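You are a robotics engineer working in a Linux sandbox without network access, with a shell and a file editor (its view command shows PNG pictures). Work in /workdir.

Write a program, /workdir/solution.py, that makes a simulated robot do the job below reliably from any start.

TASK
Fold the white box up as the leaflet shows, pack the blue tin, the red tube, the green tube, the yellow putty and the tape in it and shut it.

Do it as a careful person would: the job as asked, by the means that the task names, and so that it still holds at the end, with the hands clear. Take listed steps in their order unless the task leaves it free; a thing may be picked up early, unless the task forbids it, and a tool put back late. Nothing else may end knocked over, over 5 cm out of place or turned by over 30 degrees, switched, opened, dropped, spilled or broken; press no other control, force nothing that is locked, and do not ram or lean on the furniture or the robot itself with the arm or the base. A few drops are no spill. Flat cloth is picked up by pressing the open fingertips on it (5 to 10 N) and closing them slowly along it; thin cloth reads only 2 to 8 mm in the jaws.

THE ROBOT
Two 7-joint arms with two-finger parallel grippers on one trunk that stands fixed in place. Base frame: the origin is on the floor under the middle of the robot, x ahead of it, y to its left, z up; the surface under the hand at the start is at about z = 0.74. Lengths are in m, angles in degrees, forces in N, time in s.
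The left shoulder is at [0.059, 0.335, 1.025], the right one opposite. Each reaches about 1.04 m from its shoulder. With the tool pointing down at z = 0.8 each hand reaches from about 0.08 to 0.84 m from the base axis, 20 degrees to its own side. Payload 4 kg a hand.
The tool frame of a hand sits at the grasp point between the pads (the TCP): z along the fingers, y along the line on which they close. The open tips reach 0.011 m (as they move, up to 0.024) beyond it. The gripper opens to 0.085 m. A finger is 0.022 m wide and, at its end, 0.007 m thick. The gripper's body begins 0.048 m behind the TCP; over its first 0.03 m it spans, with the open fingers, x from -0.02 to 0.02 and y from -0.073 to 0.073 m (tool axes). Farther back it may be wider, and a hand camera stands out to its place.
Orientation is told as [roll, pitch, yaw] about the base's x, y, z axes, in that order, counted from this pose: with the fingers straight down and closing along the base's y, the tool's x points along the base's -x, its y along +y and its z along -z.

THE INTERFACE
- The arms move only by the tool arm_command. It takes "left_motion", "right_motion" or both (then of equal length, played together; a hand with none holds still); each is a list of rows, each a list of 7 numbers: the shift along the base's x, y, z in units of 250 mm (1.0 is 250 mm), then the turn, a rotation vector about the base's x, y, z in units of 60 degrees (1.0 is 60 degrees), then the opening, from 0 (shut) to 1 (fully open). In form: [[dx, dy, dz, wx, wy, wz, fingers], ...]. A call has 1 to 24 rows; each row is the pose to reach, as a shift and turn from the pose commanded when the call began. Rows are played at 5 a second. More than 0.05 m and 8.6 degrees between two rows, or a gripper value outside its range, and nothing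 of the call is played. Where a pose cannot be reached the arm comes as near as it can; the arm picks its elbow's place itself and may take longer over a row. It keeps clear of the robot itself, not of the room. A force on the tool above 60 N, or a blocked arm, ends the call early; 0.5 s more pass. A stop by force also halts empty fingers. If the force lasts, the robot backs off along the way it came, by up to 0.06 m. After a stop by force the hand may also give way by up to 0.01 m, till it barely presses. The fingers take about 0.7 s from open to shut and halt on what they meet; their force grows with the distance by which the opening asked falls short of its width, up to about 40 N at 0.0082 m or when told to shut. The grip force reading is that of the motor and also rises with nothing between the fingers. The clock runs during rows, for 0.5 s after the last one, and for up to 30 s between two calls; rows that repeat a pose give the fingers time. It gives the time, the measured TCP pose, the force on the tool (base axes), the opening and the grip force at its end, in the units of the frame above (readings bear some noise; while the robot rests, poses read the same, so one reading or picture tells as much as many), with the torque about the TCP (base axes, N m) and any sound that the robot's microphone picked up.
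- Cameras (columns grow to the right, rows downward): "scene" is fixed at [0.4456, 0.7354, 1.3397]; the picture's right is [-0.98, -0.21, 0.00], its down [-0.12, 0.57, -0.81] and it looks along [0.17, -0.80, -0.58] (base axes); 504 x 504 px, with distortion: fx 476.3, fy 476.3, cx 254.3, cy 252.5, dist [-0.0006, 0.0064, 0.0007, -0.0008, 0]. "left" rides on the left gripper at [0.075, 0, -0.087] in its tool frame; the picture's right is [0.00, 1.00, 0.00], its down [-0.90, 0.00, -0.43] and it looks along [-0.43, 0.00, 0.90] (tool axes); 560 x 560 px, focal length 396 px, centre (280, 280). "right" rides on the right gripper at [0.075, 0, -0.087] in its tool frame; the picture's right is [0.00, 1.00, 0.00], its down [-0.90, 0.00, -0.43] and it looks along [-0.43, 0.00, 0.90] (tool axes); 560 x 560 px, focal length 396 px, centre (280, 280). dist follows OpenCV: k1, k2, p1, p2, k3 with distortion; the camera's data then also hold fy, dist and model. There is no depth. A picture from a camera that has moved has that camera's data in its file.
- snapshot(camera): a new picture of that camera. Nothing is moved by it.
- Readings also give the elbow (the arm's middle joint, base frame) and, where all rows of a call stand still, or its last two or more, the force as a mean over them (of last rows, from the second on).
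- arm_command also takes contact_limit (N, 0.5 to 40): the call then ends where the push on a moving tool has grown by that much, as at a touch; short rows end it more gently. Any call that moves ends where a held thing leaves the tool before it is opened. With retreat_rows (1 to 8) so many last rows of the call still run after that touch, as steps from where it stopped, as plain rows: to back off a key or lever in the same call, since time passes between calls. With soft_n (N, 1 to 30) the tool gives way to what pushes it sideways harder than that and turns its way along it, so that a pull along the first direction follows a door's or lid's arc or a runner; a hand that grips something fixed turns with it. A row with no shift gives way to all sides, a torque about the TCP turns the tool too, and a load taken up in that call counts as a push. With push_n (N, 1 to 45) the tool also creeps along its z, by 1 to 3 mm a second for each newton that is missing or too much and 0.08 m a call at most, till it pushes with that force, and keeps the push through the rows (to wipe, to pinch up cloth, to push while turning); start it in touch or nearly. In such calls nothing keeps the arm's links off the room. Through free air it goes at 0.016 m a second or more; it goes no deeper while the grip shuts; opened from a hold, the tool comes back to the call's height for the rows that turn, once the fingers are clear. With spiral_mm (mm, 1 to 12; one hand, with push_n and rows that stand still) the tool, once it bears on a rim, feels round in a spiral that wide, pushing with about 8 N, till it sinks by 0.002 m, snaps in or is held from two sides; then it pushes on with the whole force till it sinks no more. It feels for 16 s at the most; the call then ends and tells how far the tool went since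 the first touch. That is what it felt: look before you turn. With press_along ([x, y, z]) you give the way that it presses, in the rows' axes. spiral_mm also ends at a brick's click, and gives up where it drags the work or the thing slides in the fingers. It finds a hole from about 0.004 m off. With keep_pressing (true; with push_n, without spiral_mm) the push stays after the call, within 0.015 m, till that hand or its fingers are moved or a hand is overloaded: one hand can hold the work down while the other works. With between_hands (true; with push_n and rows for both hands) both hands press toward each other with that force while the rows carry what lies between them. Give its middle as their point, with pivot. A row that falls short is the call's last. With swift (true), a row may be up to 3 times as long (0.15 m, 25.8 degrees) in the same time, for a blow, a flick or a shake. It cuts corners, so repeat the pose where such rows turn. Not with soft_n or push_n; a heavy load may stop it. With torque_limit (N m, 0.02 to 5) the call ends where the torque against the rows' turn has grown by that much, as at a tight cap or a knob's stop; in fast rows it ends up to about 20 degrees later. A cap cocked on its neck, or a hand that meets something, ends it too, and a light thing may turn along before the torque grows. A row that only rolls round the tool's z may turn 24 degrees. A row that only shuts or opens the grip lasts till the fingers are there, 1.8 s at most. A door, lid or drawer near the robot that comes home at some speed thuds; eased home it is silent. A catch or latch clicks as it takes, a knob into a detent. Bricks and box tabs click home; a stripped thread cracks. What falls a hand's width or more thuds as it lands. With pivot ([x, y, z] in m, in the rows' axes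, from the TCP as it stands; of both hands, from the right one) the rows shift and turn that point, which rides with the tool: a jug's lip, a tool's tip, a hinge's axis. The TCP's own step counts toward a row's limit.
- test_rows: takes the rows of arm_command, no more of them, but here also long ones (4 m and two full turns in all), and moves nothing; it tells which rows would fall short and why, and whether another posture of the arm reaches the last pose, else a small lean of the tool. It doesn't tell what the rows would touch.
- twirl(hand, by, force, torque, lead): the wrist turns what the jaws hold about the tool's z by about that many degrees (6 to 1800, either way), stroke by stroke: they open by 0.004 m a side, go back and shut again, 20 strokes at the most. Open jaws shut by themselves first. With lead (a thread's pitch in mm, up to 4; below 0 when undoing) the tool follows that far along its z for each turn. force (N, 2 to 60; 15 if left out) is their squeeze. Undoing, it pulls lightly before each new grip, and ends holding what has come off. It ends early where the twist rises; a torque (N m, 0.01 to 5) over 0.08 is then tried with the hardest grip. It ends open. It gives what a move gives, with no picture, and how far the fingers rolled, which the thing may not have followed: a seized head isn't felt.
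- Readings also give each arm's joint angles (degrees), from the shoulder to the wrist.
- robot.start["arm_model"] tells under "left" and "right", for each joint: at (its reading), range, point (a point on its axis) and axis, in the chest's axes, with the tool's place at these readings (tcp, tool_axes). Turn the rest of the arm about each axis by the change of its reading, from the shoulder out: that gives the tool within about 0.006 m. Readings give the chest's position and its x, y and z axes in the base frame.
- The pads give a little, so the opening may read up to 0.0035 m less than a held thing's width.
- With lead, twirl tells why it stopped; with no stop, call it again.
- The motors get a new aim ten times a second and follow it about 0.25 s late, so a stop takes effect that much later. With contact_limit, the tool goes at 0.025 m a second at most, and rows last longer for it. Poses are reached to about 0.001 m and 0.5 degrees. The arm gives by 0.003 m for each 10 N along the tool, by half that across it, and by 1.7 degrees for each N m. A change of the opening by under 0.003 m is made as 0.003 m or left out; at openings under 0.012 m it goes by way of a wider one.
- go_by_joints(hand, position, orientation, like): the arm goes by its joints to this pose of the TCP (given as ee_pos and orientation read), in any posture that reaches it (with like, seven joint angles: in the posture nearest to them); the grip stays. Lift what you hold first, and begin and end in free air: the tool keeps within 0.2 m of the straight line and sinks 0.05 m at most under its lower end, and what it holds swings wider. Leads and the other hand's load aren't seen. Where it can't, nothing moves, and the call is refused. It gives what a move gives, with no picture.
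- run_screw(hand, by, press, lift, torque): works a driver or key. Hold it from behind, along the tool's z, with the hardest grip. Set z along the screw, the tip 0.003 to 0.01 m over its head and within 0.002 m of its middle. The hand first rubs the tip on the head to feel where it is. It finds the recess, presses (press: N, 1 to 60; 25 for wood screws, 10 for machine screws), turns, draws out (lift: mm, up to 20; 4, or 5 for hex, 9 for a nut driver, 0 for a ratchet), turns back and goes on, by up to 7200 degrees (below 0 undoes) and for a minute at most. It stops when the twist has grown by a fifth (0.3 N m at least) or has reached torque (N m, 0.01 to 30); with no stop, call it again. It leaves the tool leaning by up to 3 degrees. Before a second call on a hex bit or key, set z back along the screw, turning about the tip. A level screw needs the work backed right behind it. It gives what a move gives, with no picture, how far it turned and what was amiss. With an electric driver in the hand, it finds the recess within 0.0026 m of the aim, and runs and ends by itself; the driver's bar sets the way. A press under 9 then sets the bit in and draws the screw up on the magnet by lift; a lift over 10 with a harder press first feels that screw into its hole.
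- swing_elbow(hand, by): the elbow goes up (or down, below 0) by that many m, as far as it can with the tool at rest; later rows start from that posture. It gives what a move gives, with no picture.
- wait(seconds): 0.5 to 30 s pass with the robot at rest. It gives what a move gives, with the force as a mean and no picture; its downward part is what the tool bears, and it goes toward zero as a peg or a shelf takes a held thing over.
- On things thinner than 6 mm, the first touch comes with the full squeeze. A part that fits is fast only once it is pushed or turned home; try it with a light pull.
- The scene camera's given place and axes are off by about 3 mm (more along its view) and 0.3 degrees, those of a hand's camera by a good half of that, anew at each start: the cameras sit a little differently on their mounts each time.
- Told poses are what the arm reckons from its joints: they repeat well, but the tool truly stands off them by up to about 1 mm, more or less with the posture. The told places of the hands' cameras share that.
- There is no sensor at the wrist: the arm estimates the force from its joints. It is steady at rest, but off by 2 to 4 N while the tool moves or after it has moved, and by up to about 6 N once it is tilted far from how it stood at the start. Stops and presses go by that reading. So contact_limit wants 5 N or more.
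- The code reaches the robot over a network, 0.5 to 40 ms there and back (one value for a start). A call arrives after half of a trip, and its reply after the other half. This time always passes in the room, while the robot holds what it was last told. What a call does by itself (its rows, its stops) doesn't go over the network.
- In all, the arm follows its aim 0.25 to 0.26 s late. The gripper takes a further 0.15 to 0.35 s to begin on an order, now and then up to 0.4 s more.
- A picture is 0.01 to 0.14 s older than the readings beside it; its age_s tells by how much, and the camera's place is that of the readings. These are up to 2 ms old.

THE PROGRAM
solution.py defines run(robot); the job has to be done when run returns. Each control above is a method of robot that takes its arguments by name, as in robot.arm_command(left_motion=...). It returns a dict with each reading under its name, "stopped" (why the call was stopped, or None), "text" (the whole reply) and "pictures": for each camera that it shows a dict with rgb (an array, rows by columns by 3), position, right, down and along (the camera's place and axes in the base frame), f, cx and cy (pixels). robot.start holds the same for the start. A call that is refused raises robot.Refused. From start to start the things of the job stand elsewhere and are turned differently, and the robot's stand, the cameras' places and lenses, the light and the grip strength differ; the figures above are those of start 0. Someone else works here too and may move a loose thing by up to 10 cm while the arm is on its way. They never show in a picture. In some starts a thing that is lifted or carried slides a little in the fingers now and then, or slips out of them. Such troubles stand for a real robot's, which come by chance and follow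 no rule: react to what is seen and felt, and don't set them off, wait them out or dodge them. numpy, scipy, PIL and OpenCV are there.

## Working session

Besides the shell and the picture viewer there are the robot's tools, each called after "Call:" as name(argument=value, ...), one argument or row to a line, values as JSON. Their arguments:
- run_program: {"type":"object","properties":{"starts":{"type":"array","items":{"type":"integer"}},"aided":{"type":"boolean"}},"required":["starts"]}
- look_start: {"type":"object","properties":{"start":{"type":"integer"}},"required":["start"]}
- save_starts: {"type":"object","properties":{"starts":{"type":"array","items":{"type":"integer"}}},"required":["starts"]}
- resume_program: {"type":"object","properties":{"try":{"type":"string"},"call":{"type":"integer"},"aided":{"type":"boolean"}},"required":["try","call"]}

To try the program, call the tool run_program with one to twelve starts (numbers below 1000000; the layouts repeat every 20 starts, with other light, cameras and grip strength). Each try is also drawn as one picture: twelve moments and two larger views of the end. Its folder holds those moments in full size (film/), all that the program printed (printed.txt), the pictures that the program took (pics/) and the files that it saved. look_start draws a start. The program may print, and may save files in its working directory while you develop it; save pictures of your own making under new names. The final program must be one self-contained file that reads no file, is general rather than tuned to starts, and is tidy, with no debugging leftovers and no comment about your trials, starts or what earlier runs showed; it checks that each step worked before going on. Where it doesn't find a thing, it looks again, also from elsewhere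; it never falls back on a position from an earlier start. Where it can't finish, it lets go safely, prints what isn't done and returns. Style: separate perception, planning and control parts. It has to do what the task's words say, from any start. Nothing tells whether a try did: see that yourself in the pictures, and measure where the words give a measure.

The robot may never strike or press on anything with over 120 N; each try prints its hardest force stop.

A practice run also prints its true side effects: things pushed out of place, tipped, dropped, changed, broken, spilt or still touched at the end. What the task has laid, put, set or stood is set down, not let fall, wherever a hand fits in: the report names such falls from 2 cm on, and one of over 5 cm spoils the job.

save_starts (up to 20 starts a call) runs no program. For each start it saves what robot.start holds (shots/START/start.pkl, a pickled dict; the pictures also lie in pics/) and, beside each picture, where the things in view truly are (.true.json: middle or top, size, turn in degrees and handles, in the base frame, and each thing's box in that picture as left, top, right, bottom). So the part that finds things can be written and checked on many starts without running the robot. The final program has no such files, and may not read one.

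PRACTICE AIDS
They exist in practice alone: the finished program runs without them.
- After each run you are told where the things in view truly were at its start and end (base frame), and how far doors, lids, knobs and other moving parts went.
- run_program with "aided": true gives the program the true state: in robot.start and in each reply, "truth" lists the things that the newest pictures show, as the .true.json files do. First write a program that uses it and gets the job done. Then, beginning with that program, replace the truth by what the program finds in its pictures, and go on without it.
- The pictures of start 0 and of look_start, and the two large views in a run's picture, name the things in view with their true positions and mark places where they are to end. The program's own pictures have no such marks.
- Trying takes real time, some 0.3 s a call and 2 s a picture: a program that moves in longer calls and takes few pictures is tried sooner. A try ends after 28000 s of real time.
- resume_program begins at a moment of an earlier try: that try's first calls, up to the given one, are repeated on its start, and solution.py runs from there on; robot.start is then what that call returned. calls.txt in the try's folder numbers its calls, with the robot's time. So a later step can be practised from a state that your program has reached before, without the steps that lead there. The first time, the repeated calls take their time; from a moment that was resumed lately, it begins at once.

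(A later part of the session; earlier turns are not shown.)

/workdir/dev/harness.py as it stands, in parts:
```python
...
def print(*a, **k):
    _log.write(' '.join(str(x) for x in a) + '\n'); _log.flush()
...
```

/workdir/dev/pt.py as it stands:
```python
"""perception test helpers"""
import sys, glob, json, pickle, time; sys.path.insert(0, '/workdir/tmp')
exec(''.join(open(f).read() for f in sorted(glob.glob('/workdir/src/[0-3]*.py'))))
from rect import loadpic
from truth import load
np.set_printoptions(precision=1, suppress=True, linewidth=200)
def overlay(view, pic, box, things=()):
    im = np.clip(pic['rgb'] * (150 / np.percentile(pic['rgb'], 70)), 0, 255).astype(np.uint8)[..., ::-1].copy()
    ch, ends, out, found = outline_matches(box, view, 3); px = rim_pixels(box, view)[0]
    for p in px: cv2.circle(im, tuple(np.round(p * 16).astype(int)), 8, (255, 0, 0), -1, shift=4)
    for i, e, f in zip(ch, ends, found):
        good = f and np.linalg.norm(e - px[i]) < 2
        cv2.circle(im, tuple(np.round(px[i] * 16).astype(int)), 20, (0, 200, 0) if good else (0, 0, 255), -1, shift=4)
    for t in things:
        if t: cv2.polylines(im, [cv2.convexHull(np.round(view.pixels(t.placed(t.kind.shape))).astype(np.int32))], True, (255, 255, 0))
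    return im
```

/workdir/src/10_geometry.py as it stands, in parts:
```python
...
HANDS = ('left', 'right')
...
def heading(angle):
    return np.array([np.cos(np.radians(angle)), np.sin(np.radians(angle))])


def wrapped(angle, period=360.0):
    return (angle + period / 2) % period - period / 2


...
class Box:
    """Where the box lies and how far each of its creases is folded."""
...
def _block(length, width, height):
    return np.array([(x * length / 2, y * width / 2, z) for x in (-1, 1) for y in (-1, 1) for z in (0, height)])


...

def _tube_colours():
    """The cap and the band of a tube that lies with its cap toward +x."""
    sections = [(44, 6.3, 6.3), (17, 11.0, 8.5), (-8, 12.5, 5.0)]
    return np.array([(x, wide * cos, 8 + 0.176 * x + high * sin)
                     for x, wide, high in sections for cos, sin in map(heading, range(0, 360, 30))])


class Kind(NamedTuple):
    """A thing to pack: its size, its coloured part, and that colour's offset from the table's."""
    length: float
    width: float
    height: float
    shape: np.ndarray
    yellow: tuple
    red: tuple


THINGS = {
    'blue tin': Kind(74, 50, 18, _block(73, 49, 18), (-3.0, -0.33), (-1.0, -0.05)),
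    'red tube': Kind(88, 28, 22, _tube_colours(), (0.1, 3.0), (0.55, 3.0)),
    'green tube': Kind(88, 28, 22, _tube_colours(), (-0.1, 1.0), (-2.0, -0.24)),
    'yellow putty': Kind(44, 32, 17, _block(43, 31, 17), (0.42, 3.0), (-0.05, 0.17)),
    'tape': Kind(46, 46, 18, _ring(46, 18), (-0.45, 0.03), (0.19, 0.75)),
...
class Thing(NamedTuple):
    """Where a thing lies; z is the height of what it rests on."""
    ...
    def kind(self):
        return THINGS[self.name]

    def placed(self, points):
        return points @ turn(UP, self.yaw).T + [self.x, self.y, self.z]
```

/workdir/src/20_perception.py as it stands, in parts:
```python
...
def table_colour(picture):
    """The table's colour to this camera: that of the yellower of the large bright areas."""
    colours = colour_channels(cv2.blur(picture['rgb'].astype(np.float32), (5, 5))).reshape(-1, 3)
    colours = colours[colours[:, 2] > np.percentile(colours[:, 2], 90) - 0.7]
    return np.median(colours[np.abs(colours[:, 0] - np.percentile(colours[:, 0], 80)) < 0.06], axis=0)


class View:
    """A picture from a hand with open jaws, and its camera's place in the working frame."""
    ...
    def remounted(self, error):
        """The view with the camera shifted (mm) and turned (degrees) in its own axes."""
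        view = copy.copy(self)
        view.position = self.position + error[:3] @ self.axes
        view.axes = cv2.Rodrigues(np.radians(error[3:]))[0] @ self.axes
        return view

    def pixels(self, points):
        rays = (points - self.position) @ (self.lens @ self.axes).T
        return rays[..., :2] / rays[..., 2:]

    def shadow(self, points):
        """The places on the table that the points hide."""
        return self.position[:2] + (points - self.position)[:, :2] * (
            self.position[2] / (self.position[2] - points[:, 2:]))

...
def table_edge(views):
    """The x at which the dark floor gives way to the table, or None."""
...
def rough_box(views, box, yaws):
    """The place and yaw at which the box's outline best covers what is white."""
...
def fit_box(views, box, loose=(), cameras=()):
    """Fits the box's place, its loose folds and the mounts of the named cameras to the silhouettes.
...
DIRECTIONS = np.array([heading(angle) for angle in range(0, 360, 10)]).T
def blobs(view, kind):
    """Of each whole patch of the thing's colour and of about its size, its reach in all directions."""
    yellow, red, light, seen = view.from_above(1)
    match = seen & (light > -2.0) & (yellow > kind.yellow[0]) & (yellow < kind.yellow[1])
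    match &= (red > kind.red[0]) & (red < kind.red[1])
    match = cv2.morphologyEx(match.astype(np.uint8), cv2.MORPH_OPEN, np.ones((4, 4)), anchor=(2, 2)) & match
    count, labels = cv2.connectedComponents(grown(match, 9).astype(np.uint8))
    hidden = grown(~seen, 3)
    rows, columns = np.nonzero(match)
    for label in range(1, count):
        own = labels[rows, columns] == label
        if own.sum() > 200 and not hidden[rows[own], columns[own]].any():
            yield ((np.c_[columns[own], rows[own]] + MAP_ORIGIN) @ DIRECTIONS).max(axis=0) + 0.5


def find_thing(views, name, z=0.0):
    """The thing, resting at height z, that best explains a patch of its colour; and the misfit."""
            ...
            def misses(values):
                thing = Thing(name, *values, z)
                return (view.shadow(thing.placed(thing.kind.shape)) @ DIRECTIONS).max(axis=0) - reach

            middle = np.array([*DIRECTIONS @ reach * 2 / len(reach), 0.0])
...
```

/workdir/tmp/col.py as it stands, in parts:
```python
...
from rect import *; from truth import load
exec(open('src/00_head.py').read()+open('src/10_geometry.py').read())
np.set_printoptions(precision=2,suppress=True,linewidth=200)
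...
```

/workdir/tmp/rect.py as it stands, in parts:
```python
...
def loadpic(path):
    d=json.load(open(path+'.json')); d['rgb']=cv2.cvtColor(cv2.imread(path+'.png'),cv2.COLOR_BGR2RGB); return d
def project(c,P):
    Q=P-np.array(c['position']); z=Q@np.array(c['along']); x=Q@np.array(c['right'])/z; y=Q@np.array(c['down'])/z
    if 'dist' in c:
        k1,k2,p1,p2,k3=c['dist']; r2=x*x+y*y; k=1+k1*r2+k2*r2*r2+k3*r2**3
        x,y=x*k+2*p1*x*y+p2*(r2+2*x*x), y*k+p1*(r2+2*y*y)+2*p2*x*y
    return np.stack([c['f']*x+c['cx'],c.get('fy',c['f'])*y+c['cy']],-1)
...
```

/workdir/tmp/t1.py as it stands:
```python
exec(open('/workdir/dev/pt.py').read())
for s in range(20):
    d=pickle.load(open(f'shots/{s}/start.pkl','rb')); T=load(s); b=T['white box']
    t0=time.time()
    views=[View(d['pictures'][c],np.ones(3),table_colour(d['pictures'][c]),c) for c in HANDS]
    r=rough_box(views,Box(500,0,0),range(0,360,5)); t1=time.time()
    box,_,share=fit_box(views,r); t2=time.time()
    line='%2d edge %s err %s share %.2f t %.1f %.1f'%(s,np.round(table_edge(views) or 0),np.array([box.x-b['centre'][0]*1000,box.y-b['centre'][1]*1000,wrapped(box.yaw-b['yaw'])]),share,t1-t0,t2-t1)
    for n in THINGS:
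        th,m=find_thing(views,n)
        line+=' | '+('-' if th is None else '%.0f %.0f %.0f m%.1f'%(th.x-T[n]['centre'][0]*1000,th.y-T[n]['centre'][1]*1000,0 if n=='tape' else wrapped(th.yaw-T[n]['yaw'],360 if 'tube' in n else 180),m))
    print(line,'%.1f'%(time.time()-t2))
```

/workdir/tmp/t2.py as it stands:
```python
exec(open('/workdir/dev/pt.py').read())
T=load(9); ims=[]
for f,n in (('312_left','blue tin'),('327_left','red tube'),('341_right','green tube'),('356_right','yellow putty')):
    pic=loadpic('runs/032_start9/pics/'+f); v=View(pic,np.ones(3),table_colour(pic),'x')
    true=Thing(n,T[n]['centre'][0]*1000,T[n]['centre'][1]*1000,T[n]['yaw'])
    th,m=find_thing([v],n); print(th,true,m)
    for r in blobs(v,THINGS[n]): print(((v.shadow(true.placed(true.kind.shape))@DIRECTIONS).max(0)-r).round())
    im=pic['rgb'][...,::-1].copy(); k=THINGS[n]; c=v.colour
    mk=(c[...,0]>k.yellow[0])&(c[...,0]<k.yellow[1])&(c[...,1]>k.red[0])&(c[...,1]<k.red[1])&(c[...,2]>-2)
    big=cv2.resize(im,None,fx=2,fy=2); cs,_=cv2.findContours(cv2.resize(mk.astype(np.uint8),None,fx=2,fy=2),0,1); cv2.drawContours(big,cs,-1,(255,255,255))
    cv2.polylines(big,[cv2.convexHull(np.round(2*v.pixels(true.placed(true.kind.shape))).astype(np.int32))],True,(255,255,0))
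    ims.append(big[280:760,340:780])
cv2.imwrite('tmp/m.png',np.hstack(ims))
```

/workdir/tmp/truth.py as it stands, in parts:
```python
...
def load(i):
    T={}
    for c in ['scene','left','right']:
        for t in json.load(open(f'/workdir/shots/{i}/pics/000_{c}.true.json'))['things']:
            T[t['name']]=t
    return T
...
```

View /workdir/tmp/m.png

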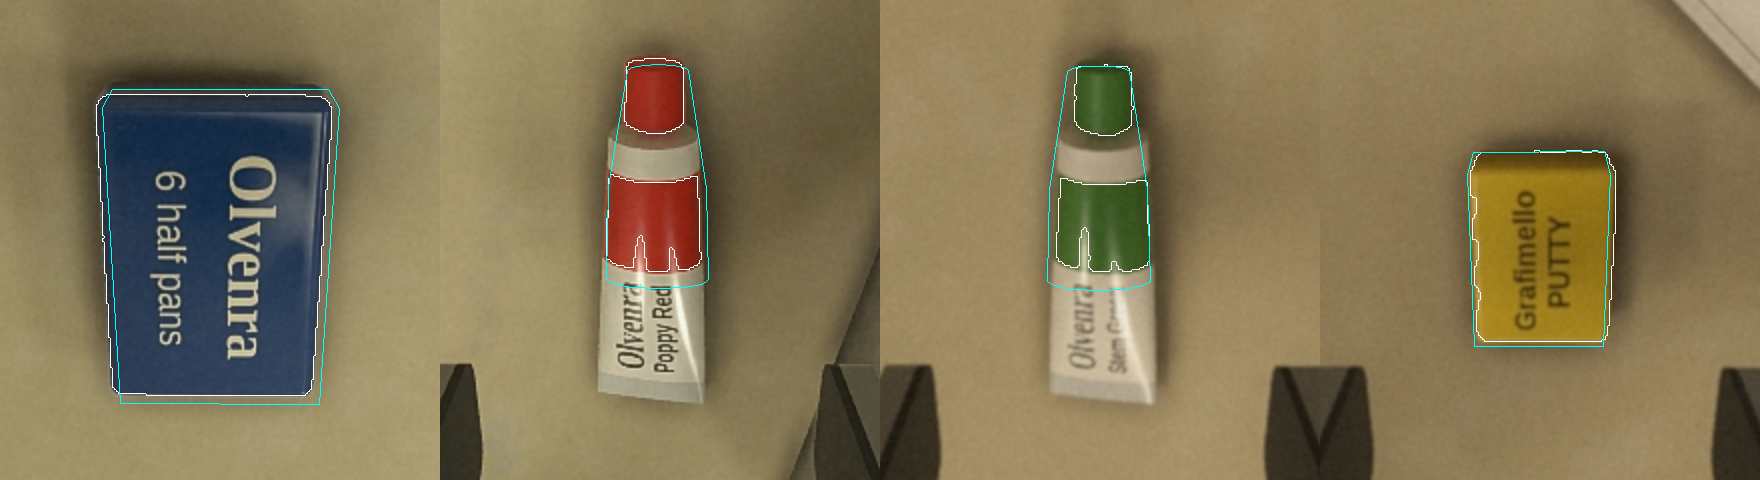

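```bash
cd /workdir && python3 - <<'EOF'
p='src/10_geometry.py'; s=open(p).read()
s=s.replace('''    return np.array([(x * length / 2, y * width / 2, z) for x in (-1, 1) for y in (-1, 1) for z in (0, height)])''',
'''    return np.array([(x * (length / 2 - a), y * (width / 2 - b), height / 2 + z * (height / 2 - c))
                     for x in (-1, 1) for y in (-1, 1) for z in (-1, 1) for a, b, c in 2.0 - 2.0 * np.eye(3)])''')
s=s.replace("[(44, 6.3, 6.3), (17, 11.0, 8.5), (-8, 12.5, 5.0)]","[(44, 5.8, 5.8), (18, 10.0, 8.0), (-3, 11.3, 5.0)]")
s=s.replace("_block(73, 49, 18)","_block(74, 50, 18)").replace("_block(43, 31, 17)","_block(44, 32, 17)")
open(p,'w').write(s)
p='src/20_perception.py'; s=open(p).read()
s=s.replace("np.ones((4, 4)), anchor=(2, 2)) & match","np.ones((3, 3)))")
open(p,'w').write(s)
EOF
python3 tmp/t2.py | grep -v Thing; python3 tmp/t1.py | cut -d'|' -f2-
```

```text
[-1. -2. -2. -2. -2. -2. -2. -1. -0.  0.  0.  1.  1.  2.  2.  2.  3.  3.  4.  3.  3.  3.  3.  2.  2.  2.  2.  2.  1.  1.  1.  1.  1.  0. -0. -1.]
[-1. -2. -2. -2. -2. -2. -2. -2. -1. -1. -2. -1. -1. -1. -0. -0. -0.  0.  0. -0. -0.  0.  1.  1.  1.  1.  1.  1.  1.  1.  1.  1.  0. -0. -0. -1.]
[-1. -1. -1. -1. -1. -0.  0.  0.  1.  1.  0.  1.  1.  2.  2.  2.  2.  1.  1. -0. -0. -0.  0. -0. -0. -0. -1. -1. -1. -1. -1. -1. -1. -1. -1. -1.]
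[-1. -1. -1. -1. -1. -0. -0. -0. -0.  0.  0.  0.  0.  0.  1.  1.  1.  2.  2.  2.  1.  1.  1.  0.  0.  0. -0.  0. -0. -0. -0. -1. -2. -1. -1. -1.]
 - | -2 1 -4 m2.2 | 0 1 2 m2.1 | - | 1 2 0 m0.4 1.0
 -2 3 1 m2.0 | -1 3 -5 m2.2 | 0 -3 4 m1.5 | - | 4 -2 0 m0.5 0.5
 - | - | -1 -1 1 m1.1 | -0 -1 0 m0.6 | -0 -2 0 m0.4 0.7
 - | 34 23 -174 m2.7 | -3 4 6 m2.4 | -6 3 -0 m1.0 | - 0.8
 0 1 0 m1.7 | -1 1 -4 m1.6 | 33 -18 -175 m2.8 | - | -2 1 0 m0.3 0.5
 0 -1 -0 m1.1 | 0 -3 0 m0.9 | 1 3 3 m1.2 | 1 2 -0 m0.5 | -1 2 0 m0.3 0.8
 - | - | 0 -1 4 m2.1 | -1 -1 0 m0.9 | -0 -2 0 m0.3 0.5
 - | -1 1 -2 m2.2 | 2 -1 3 m2.6 | 2 -1 0 m0.3 | 2 -0 0 m0.4 1.0
 -0 -1 -0 m1.4 | -1 -1 1 m1.4 | -1 1 1 m1.9 | -1 -1 0 m0.7 | -0 1 0 m0.2 0.6
 1 -2 -0 m1.0 | -0 -1 -3 m0.8 | 0 2 3 m1.2 | 1 1 2 m0.7 | 0 1 0 m0.3 1.0
 - | - | -1 -1 3 m1.0 | 2 -1 -0 m0.5 | - 0.5
 - | 38 -11 -176 m2.9 | 36 -6 170 m2.8 | - | -5 1 0 m0.2 0.4
 - | 2 -0 -1 m2.2 | 1 -2 5 m2.2 | 0 -2 -0 m0.4 | 0 -2 0 m0.2 0.5
 - | 38 -1 -173 m2.7 | -2 2 4 m1.9 | - | -1 4 0 m0.3 0.6
 - | -1 -3 -5 m2.5 | 1 -2 3 m1.7 | 3 -2 0 m0.3 | 1 -2 0 m0.8 0.5
 - | -2 1 -4 m2.2 | 36 5 177 m2.9 | -2 0 1 m0.7 | -2 0 0 m0.3 0.6
 - | 38 3 -171 m2.6 | 1 1 1 m1.8 | - | 2 0 0 m0.4 0.8
 - | 39 2 -172 m2.7 | -3 2 6 m2.3 | -2 2 0 m0.3 | -2 3 0 m0.4 0.9
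 2 -1 0 m1.7 | 2 -1 -4 m2.5 | 3 0 4 m1.2 | 3 1 -0 m0.3 | 4 2 0 m0.4 1.1
 - | -0 -0 -2 m0.6 | 3 -0 3 m2.4 | - | 6 1 0 m0.5 0.5
```

```bash
cd /workdir && cat > tmp/t2.py <<'EOF'
exec(open('/workdir/dev/pt.py').read())
ims=[]
for s,cam,n in ((11,'left','red tube'),(11,'right','green tube'),(15,'right','green tube'),(17,'left','red tube'),(1,'left','blue tin')):
    T=load(s); pic=pickle.load(open(f'shots/{s}/start.pkl','rb'))['pictures'][cam]; v=View(pic,np.ones(3),table_colour(pic),'x')
    true=Thing(n,T[n]['centre'][0]*1000,T[n]['centre'][1]*1000,T[n]['yaw'])
    for r in blobs(v,THINGS[n]): print(((v.shadow(true.placed(true.kind.shape))@DIRECTIONS).max(0)-r).round()[::2])
    im=pic['rgb'][...,::-1].copy(); k=THINGS[n]; c=v.colour
    mk=(c[...,0]>k.yellow[0])&(c[...,0]<k.yellow[1])&(c[...,1]>k.red[0])&(c[...,1]<k.red[1])&(c[...,2]>-2)
    big=cv2.resize(im,None,fx=4,fy=4); cs,_=cv2.findContours(cv2.resize(mk.astype(np.uint8),None,fx=4,fy=4),0,1); cv2.drawContours(big,cs,-1,(255,255,255))
    P=np.round(4*v.pixels(true.placed(true.kind.shape))+1.5).astype(np.int32)
    cv2.polylines(big,[cv2.convexHull(P)],True,(255,255,0)); x,y=P.mean(0).astype(int)
    ims.append(big[y-240:y+200,x-180:x+180])
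cv2.imwrite('tmp/m.png',np.hstack(ims))
EOF
python3 tmp/t2.py
```

```text
[ 3.  2.  1. -0. -0.  2.  3.  4.  5.  6.  6.  5.  3.  2.  3.  3.  2.  2.]
[ 7.  5.  3.  1. -1.  1.  1.  1.  1.  4.  2.  2.  1. -1.  5.  7.  8.  8.]
[ 7.  6.  5.  3.  1. -1. -0.  0.  1.  2.  2.  2.  2.  2.  1.  5.  7.  7.]
[ 3.  3.  3.  2. -0. -1.  1.  3.  4.  5.  5.  4.  4.  3.  1.  2.  3.  3.]
[ 5.  3.  1.  0. -1. -2. -2. -1. -1.  0.  1.  1.  4.  5.  4.  5.  6.  6.]
```

View /workdir/tmp/m.png

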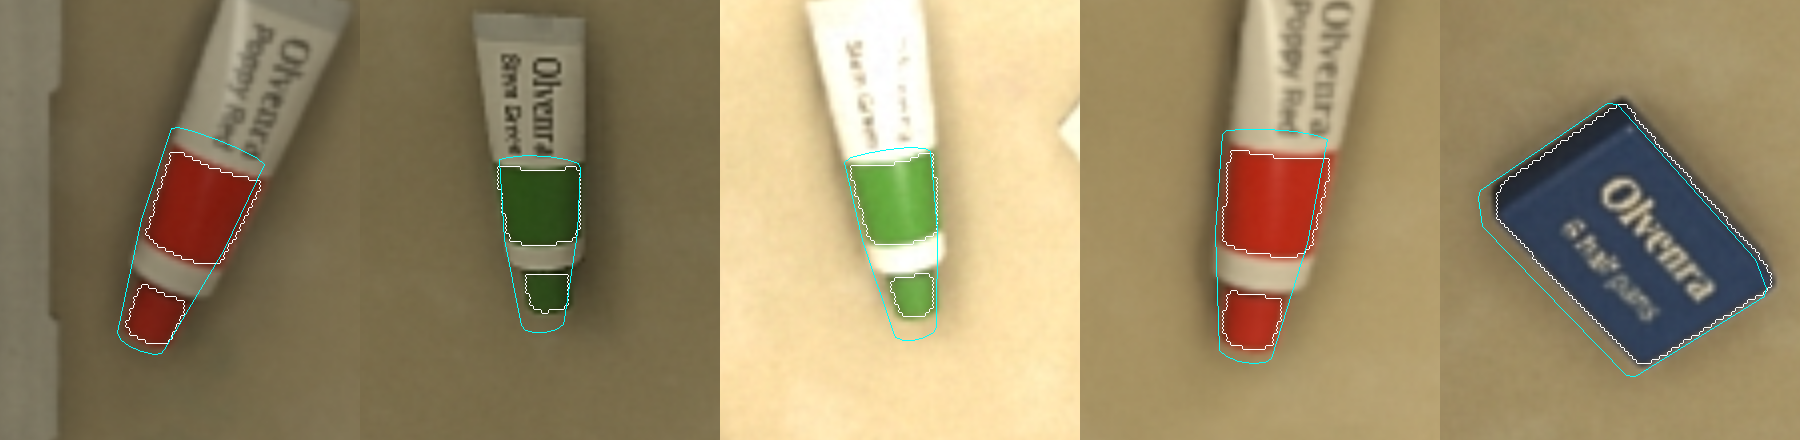

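```bash
cd /workdir && cat > tmp/t3.py <<'EOF'
exec(open('/workdir/dev/pt.py').read())
D=[]
def add(pic,T):
    v=View(pic,np.ones(3),table_colour(pic),'x')
    for n in ('red tube','green tube'):
        true=Thing(n,T[n]['centre'][0]*1000,T[n]['centre'][1]*1000,T[n]['yaw'])
        for r in blobs(v,THINGS[n]):
            if np.abs((v.shadow(true.placed(true.kind.shape))@DIRECTIONS).max(0)-r).max()<12: D.append((v,true,r))
for s in range(20):
    for cam in HANDS: add(pickle.load(open(f'shots/{s}/start.pkl','rb'))['pictures'][cam],load(s))
for s in (0,1,2):
    for f in glob.glob(f'runs/034_start2{s}/pics/00[2378]*.png'): add(loadpic(f[:-4]),load(s))
for f in ('327_left','341_right'): add(loadpic('runs/032_start9/pics/'+f),load(9))
def shape(p):
    cs,cr,cz,bs,bw,bz,bh,ms,mw,mz=p
    a=[heading(t) for t in range(0,360,30)]; h=[heading(t) for t in range(0,181,30)]
    return np.array([(cs,cr*c,cz+cr*s) for c,s in a]+[(bs,bw*c,bz+bh*s) for c,s in h]+[(ms,mw*c,mz+8*s) for c,s in h])
B=np.c_[DIRECTIONS.T]
def res(p):
    out=[]
    for v,t,r in D:
        e=(v.shadow(t.placed(shape(p)))@DIRECTIONS).max(0)-r
        sh=DIRECTIONS@e/18; e=e-0.75*sh@DIRECTIONS; out.append(e-0.7*e.mean())
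    return np.r_[np.concatenate(out),(p-p0)*0.5]
p0=np.array([44,5.8,15.7,-3,11.3,7.5,5,18,10,11])
f=least_squares(res,p0); print(len(D),f.x,np.std(f.fun),np.std(res(p0)))
EOF
python3 tmp/t3.py
```

```text
49 [43.   5.1 10.9 -0.6 10.8  8.4  8.7 16.8 10.5  9.8] 0.5896016357904844 1.246646665241937
```

```bash
cd /workdir && python3 - <<'EOF'
p='src/10_geometry.py'; s=open(p).read()
i=s.index('def _tube_colours'); j=s.index('class Kind')
s=s[:i]+'''def _tube_colours():
    """The cap and the upper half of the band of a tube that lies with its cap toward +x."""
    sections = [(43.5, 5.5, 11, 5.5, 360), (17, 10.5, 9.8, 8, 181), (-1, 11, 8.4, 8, 181)]
    return np.array([(x, wide * cos, z + high * sin)
                     for x, wide, z, high, arc in sections for cos, sin in map(heading, range(0, arc, 30))])


'''+s[j:]
open(p,'w').write(s)
p='src/20_perception.py'; s=open(p).read()
s=s.replace('''                return (view.shadow(thing.placed(thing.kind.shape)) @ DIRECTIONS).max(axis=0) - reach
''','''                excess = (view.shadow(thing.placed(thing.kind.shape)) @ DIRECTIONS).max(axis=0) - reach
                return excess - np.clip(excess.mean(), -0.5, 1.5)
''')
open(p,'w').write(s)
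EOF
python3 tmp/t1.py | cut -d'|' -f2-
```

```text
 - | -3 -0 1 m0.3 | 1 1 0 m0.3 | - | 1 2 0 m0.4 0.7
 -2 3 1 m0.6 | -2 2 1 m0.5 | 1 -3 1 m0.2 | - | 4 -2 0 m0.2 0.9
 - | - | -1 -1 -0 m0.3 | -0 -1 0 m0.4 | -0 -2 0 m0.2 0.5
 - | 1 2 1 m0.5 | -3 5 0 m0.5 | -6 3 0 m0.5 | - 0.5
 1 1 1 m0.6 | -1 0 -1 m0.2 | -1 1 0 m0.5 | - | -2 1 0 m0.2 0.9
 0 -1 0 m0.4 | -0 -3 1 m0.4 | -0 3 -0 m0.5 | 1 2 -0 m0.3 | -1 2 0 m0.2 0.5
 - | - | -0 -0 -0 m0.4 | -1 -1 -0 m0.5 | -0 -2 0 m0.3 1.0
 - | -1 1 -0 m0.2 | 2 -1 1 m0.4 | 2 -1 0 m0.3 | 2 -0 0 m0.3 0.6
 -0 -1 -0 m0.3 | -1 -1 0 m0.2 | -1 1 -0 m0.3 | -1 -1 0 m0.4 | -0 1 0 m0.2 0.7
 1 -2 -0 m0.4 | -1 -1 -1 m0.4 | -1 2 -0 m0.5 | 1 1 2 m0.4 | 0 1 0 m0.3 0.8
 - | - | -1 -1 -0 m0.3 | 2 -1 -0 m0.4 | - 0.5
 - | 2 1 -0 m0.5 | -2 1 1 m0.7 | - | -5 1 0 m0.2 0.7
 - | 2 -0 -0 m0.3 | 0 -1 -0 m0.4 | 0 -2 -0 m0.2 | 0 -2 0 m0.2 0.5
 - | -1 -2 0 m0.4 | -2 2 1 m0.2 | - | -1 4 0 m0.2 0.9
 - | -1 -4 0 m0.4 | 1 -2 -0 m0.4 | 3 -2 0 m0.3 | 1 -2 0 m0.4 0.5
 - | -2 1 1 m0.3 | -3 1 -0 m0.4 | -2 0 1 m0.3 | -2 0 0 m0.3 0.9
 - | -1 -1 0 m0.3 | 1 1 0 m0.3 | - | 2 0 0 m0.2 0.7
 - | 1 2 -0 m0.4 | -3 3 -0 m0.4 | -2 2 0 m0.2 | -2 3 0 m0.4 0.9
 2 -1 1 m0.5 | 1 -2 1 m0.5 | 2 1 0 m0.4 | 3 1 -0 m0.3 | 4 2 0 m0.3 0.7
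 - | -1 -0 1 m0.4 | 3 0 1 m0.5 | - | 6 1 0 m0.5 1.0
```

```bash
cd /workdir && cat > tmp/t4.py <<'EOF'
exec(open('/workdir/dev/pt.py').read())
G={}; exec(''.join(open(f).read() for f in sorted(glob.glob('/workdir/src/[0-5]*.py'))) + open('/workdir/dev/harness.py').read(), G)
ims=[]
for s in (20,21,22):
    T=pickle.load(open(f'runs/034_start{s}/truth.pkl','rb')); G['TRUTH'].clear(); G['TRUTH'].update(T)
    class A: flip=np.ones(3)
    tb=G['true_box'](A)
    names=['000_left','000_right','002_left','003_right','007_left','008_right']
    pics=[loadpic(f'runs/034_start{s}/pics/{n}') for n in names]; cams=[n[4:] for n in names]
    print([table_colour(p).round(2).tolist() for p in pics])
    tab={c:table_colour(p) for c,p in zip(cams[:2],pics)}
    views=[View(p,np.ones(3),tab[c],c) for p,c in zip(pics,cams)]
    t0=time.time(); r=rough_box(views[2:],Box(500,0,0),range(0,360,5)); t1=time.time()
    def err(b): return np.array([b.x-tb.x,b.y-tb.y,wrapped(b.yaw-tb.yaw)])
    b,_,sh=fit_box(views,r); print(s,'plain',err(b),sh,[err(fit_box([v],b)[0]) for v in views])
    t2=time.time(); b,m,sh=fit_box(views,b,cameras=HANDS); print('  calib',err(b),sh,m,time.time()-t2)
    views=[v.remounted(m[v.camera]) for v in views]
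    print('  ',[err(fit_box([v],b)[0]) for v in views], 'edge',[np.round(table_edge([v]) or 0,1) for v in views])
    for n in THINGS:
        o=[]
        for v in views:
            th,mf=find_thing([v],n)
            if th: o.append('%.1f %.1f m%.1f'%(th.x-T[n]['centre'][0]*1000,th.y-T[n]['centre'][1]*1000,mf))
        print('    ',n,' | '.join(o))
    if s==21: ims=[cv2.resize(overlay(v,p,b),None,fx=1.6,fy=1.6) for v,p in zip(views[4:],pics[4:])]
cv2.imwrite('tmp/m.png',np.hstack(ims))
EOF
python3 tmp/t4.py
```

```text
[[0.3499999940395355, 0.11999999731779099, 4.96999979019165], [0.4300000071525574, 0.18000000715255737, 4.949999809265137], [0.3400000035762787, 0.11999999731779099, 4.96999979019165], [0.41999998688697815, 0.18000000715255737, 5.059999942779541], [0.33000001311302185, 0.11999999731779099, 5.150000095367432], [0.4399999976158142, 0.18000000715255737, 4.960000038146973]]
20 plain [-0.6 -0.9 -0.2] 0.8736349453978159 [array([ 2.1,  1.4, -0.3]), array([-1.5, -0.6, -0.1]), array([ 2.5,  1.4, -0.3]), array([-1.5, -0.4, -0.1]), array([-2.9, -2. , -0.2]), array([-0.2, -1.5, -0. ])]
  calib [-0.8 -0.8 -0.1] 0.990625 {'left': array([-0.1, -1.3, -0.2, -0.2,  0.2,  0.1]), 'right': array([-1.7,  0.2,  1.1,  0.1, -0.2,  0. ])} 0.9975314140319824
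   [array([-0.6, -0.4, -0.1]), array([-0.9, -0.9, -0. ]), array([-0.8, -0.7, -0.1]), array([-1. , -0.7,  0. ]), array([-0. ,  0.3, -0.2]), array([-0.9, -1. , -0. ])] edge [np.float64(397.5), np.float64(397.0), np.float64(396.2), np.float64(396.1), np.float64(398.5), np.float64(397.9)]
     blue tin -0.4 -0.2 m0.9 | 1.1 2.1 m0.7
     red tube -1.2 -0.5 m0.3 | -0.6 -0.6 m0.7 | -0.8 0.4 m0.4
     green tube 0.2 -0.2 m0.5 | 0.3 -0.1 m0.9 | -0.6 0.3 m0.4
     yellow putty -0.9 0.2 m0.5 | 0.1 -0.1 m0.3
     tape -0.9 0.5 m0.4 | -0.7 0.6 m0.5 | -0.3 0.5 m0.2
[[0.4099999964237213, 0.1599999964237213, 4.78000020980835], [0.38999998569488525, 0.14000000059604645, 4.809999942779541], [0.4000000059604645, 0.14000000059604645, 5.019999980926514], [0.38999998569488525, 0.12999999523162842, 4.900000095367432], [0.3799999952316284, 0.14000000059604645, 5.070000171661377], [0.3799999952316284, 0.12999999523162842, 5.019999980926514]]
21 plain [ 2.   0.1 -0.1] 0.8694267515923567 [array([2.4, 0.5, 0.1]), array([ 0.5, -0. , -0. ]), array([3.6, 0.8, 0. ]), array([1.5, 0.4, 0. ]), array([-0.1, -0.1,  0.3]), array([ 2.3, -1.9,  0.1])]
  calib [ 1.2 -0.3  0.1] 0.9775641025641025 {'left': array([ 0. ,  0.8,  1.5, -0.3,  0.1, -0.1]), 'right': array([ 1.4,  0.6,  2.8, -0.1,  0.3,  0.1])} 0.7653577327728271
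   [array([1.1, 0.2, 0. ]), array([ 1.5, -0.6, -0. ]), array([ 1.1,  0.3, -0. ]), array([ 1.3, -0.7,  0. ]), array([1.2, 0.3, 0.1]), array([ 1. , -0.8,  0.2])] edge [np.int64(0), np.int64(0), np.float64(346.5), np.float64(347.2), np.float64(349.1), np.float64(350.3)]
     blue tin 1.5 0.6 m0.7
     red tube -0.2 0.1 m0.4 | 0.8 -0.2 m0.5 | -0.3 0.5 m0.4
     green tube 1.0 0.2 m0.2 | 1.6 0.2 m0.6 | 0.8 -0.1 m0.4
     yellow putty 0.9 -0.1 m0.4 | 0.9 0.1 m0.4 | 1.3 0.3 m0.3
     tape 0.5 -0.3 m0.2 | 0.1 -0.2 m0.2
[[0.4000000059604645, 0.1599999964237213, 4.860000133514404], [0.4000000059604645, 0.1599999964237213, 4.849999904632568], [0.4000000059604645, 0.15000000596046448, 4.920000076293945], [0.38999998569488525, 0.15000000596046448, 4.940000057220459], [0.4000000059604645, 0.15000000596046448, 4.949999809265137], [0.4000000059604645, 0.15000000596046448, 4.869999885559082]]
22 plain [0.8 1.5 0.3] 0.7511961722488039 [array([ 0.7,  2. , -0. ]), array([ 3.4, -2.9,  0. ]), array([0.6, 1.6, 0.1]), array([ 3.3, -2.8, -0.2]), array([-1.6,  0. , -0. ]), array([ 0. ,  3.1, -0. ])]
  calib [0.2 0.3 0.2] 0.9921507064364207 {'left': array([-0.1, -0.5,  0.8, -0.1,  0.1,  0.2]), 'right': array([ 2.4, -1.1, -4.6,  0. , -0. ,  0.3])} 0.6417572498321533
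   [array([0.1, 0.2, 0.2]), array([0.5, 0.1, 0.1]), array([0.4, 0.5, 0.3]), array([0.2, 0.1, 0.2]), array([0.1, 0.5, 0.1]), array([0.3, 0. , 0.2])] edge [np.int64(0), np.int64(0), np.float64(247.2), np.float64(248.3), np.float64(249.3), np.float64(249.2)]
     blue tin -1.1 -0.2 m0.7
     red tube -2.1 -1.3 m0.2
     green tube -0.0 -0.8 m0.3 | 0.6 0.3 m0.6
     yellow putty 1.0 -0.5 m0.4 | 0.7 0.1 m0.5 | 1.0 -0.2 m0.3
     tape 1.2 0.3 m0.3 | 1.1 0.9 m0.3 | 1.1 0.9 m0.3
```

View /workdir/tmp/m.png

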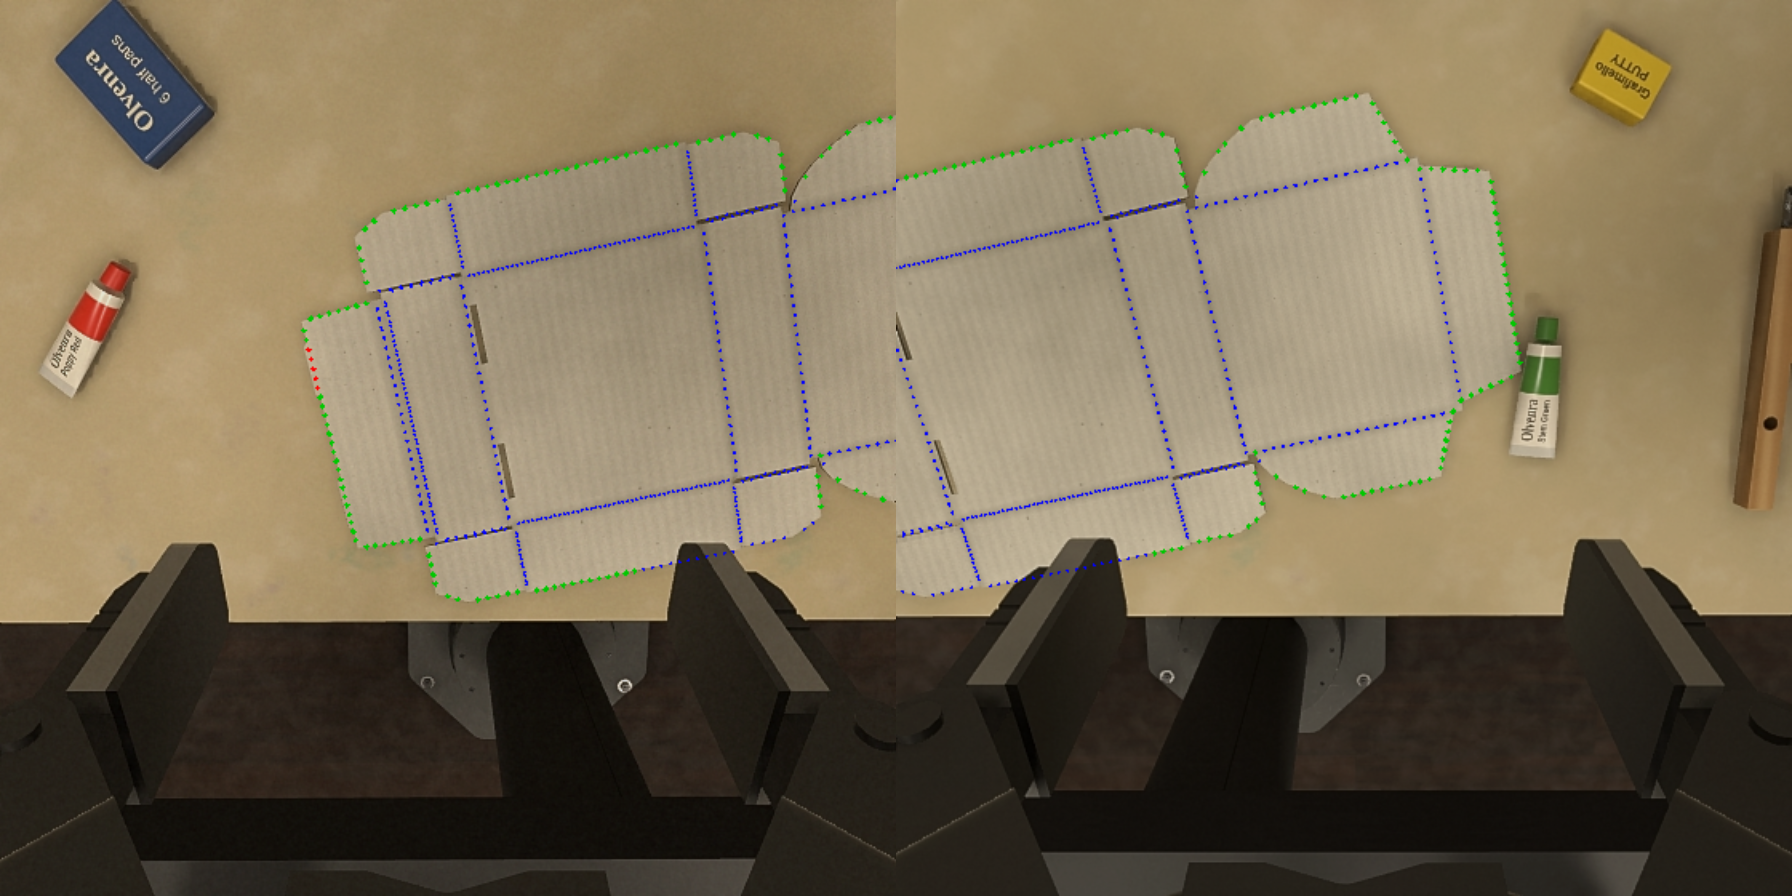

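```bash
cd /workdir && python3 - <<'EOF'
import sys; sys.path.insert(0,'tmp')
from truth import load
import numpy as np
for s in range(20):
    T=load(s); import json
    allt=[t for c in ('scene','left','right') for t in json.load(open(f'shots/{s}/pics/000_{c}.true.json'))['things']]
    oth={}
    for t in allt:
        if not t['name'].startswith('white box') and t['name'] not in ['blue tin','red tube','green tube','yellow putty','tape']:
            oth.setdefault(t['name'],set()).add((round(t['centre'][0]*1000),round(t['centre'][1]*1000)))
    print(s,' '.join('%s%s'%(n.replace('frame ','').replace('easel ',''),sorted(v,key=lambda p:(abs(p[1]),p[0]))[0]) for n,v in sorted(oth.items()) if n in ('box leaflet','frame thumb nut','easel upright') or min(abs(p[1]) for p in v)<470), T.get('box leaflet',{}).get('yaw'))
EOF
```

```text
0  None
1  None
2  None
3  None
4  None
5 thumb nut(498, 580) None
6  None
7  None
8  None
9  None
10 box leaflet(711, 80) -101.0
11 thumb nut(548, 430) None
12  None
13  None
14 upright(477, -415) None
15  None
16  None
17  None
18  None
19 box leaflet(731, 74) -92.0
```

```bash
cd /workdir && cat > tmp/t5.py <<'EOF'
exec(open('/workdir/dev/pt.py').read())
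from rect import project
ims=[]; E={}
for s in range(20):
    d=pickle.load(open(f'shots/{s}/start.pkl','rb'))
    X,Y=np.meshgrid(np.arange(1.0,0.15,-0.003),np.arange(0.7,-0.7,-0.003),indexing='ij'); P=np.stack([X,Y,0*X+0.74],-1)
    def rect(c):
        m=(project(d['pictures'][c],P)-.5).astype(np.float32); im=cv2.remap(d['pictures'][c]['rgb'],m[...,0],m[...,1],cv2.INTER_LINEAR)
        return im,m
    im,_=rect('scene'); l=im.astype(float).mean(2); 
    g=np.median((l[:-2]-l[2:])[:,120:350],axis=1); x=1000-3*(np.argmax(g[170:])+171); E[s]=int(round(x/50)*50)
    im=np.clip(im*(170/np.percentile(im,85)),0,255).astype(np.uint8)
    for c in HANDS:
        v=View(d['pictures'][c],np.ones(3),table_colour(d['pictures'][c]),c); h,m=rect(c)
        ok=cv2.remap(v.clear,m[...,0],m[...,1],cv2.INTER_LINEAR)>.99; im[ok]=np.clip(h*(170/np.percentile(h[ok],85)),0,255)[ok]
    px=lambda x,y:(int((700-y)/3),int((1000-x)/3))
    cv2.rectangle(im,px(E[s]-40,290),px(E[s]+275,-320),(0,0,255))
    for y in range(-600,601,100): cv2.line(im,px(150,y),px(180 if y else 220,y),(255,255,0))
    cv2.putText(im,f'{s} e{E[s]}',(5,20),0,0.7,(255,255,0),2); ims.append(im[...,::-1])
print(E)
cv2.imwrite('tmp/m.png',np.vstack([np.hstack(ims[i*4:i*4+4]) for i in range(5)]))
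EOF
python3 tmp/t5.py
```

```text
{0: 400, 1: 350, 2: 250, 3: 400, 4: 350, 5: 300, 6: 300, 7: 400, 8: 400, 9: 250, 10: 250, 11: 350, 12: 400, 13: 400, 14: 300, 15: 400, 16: 300, 17: 350, 18: 400, 19: 300}
```

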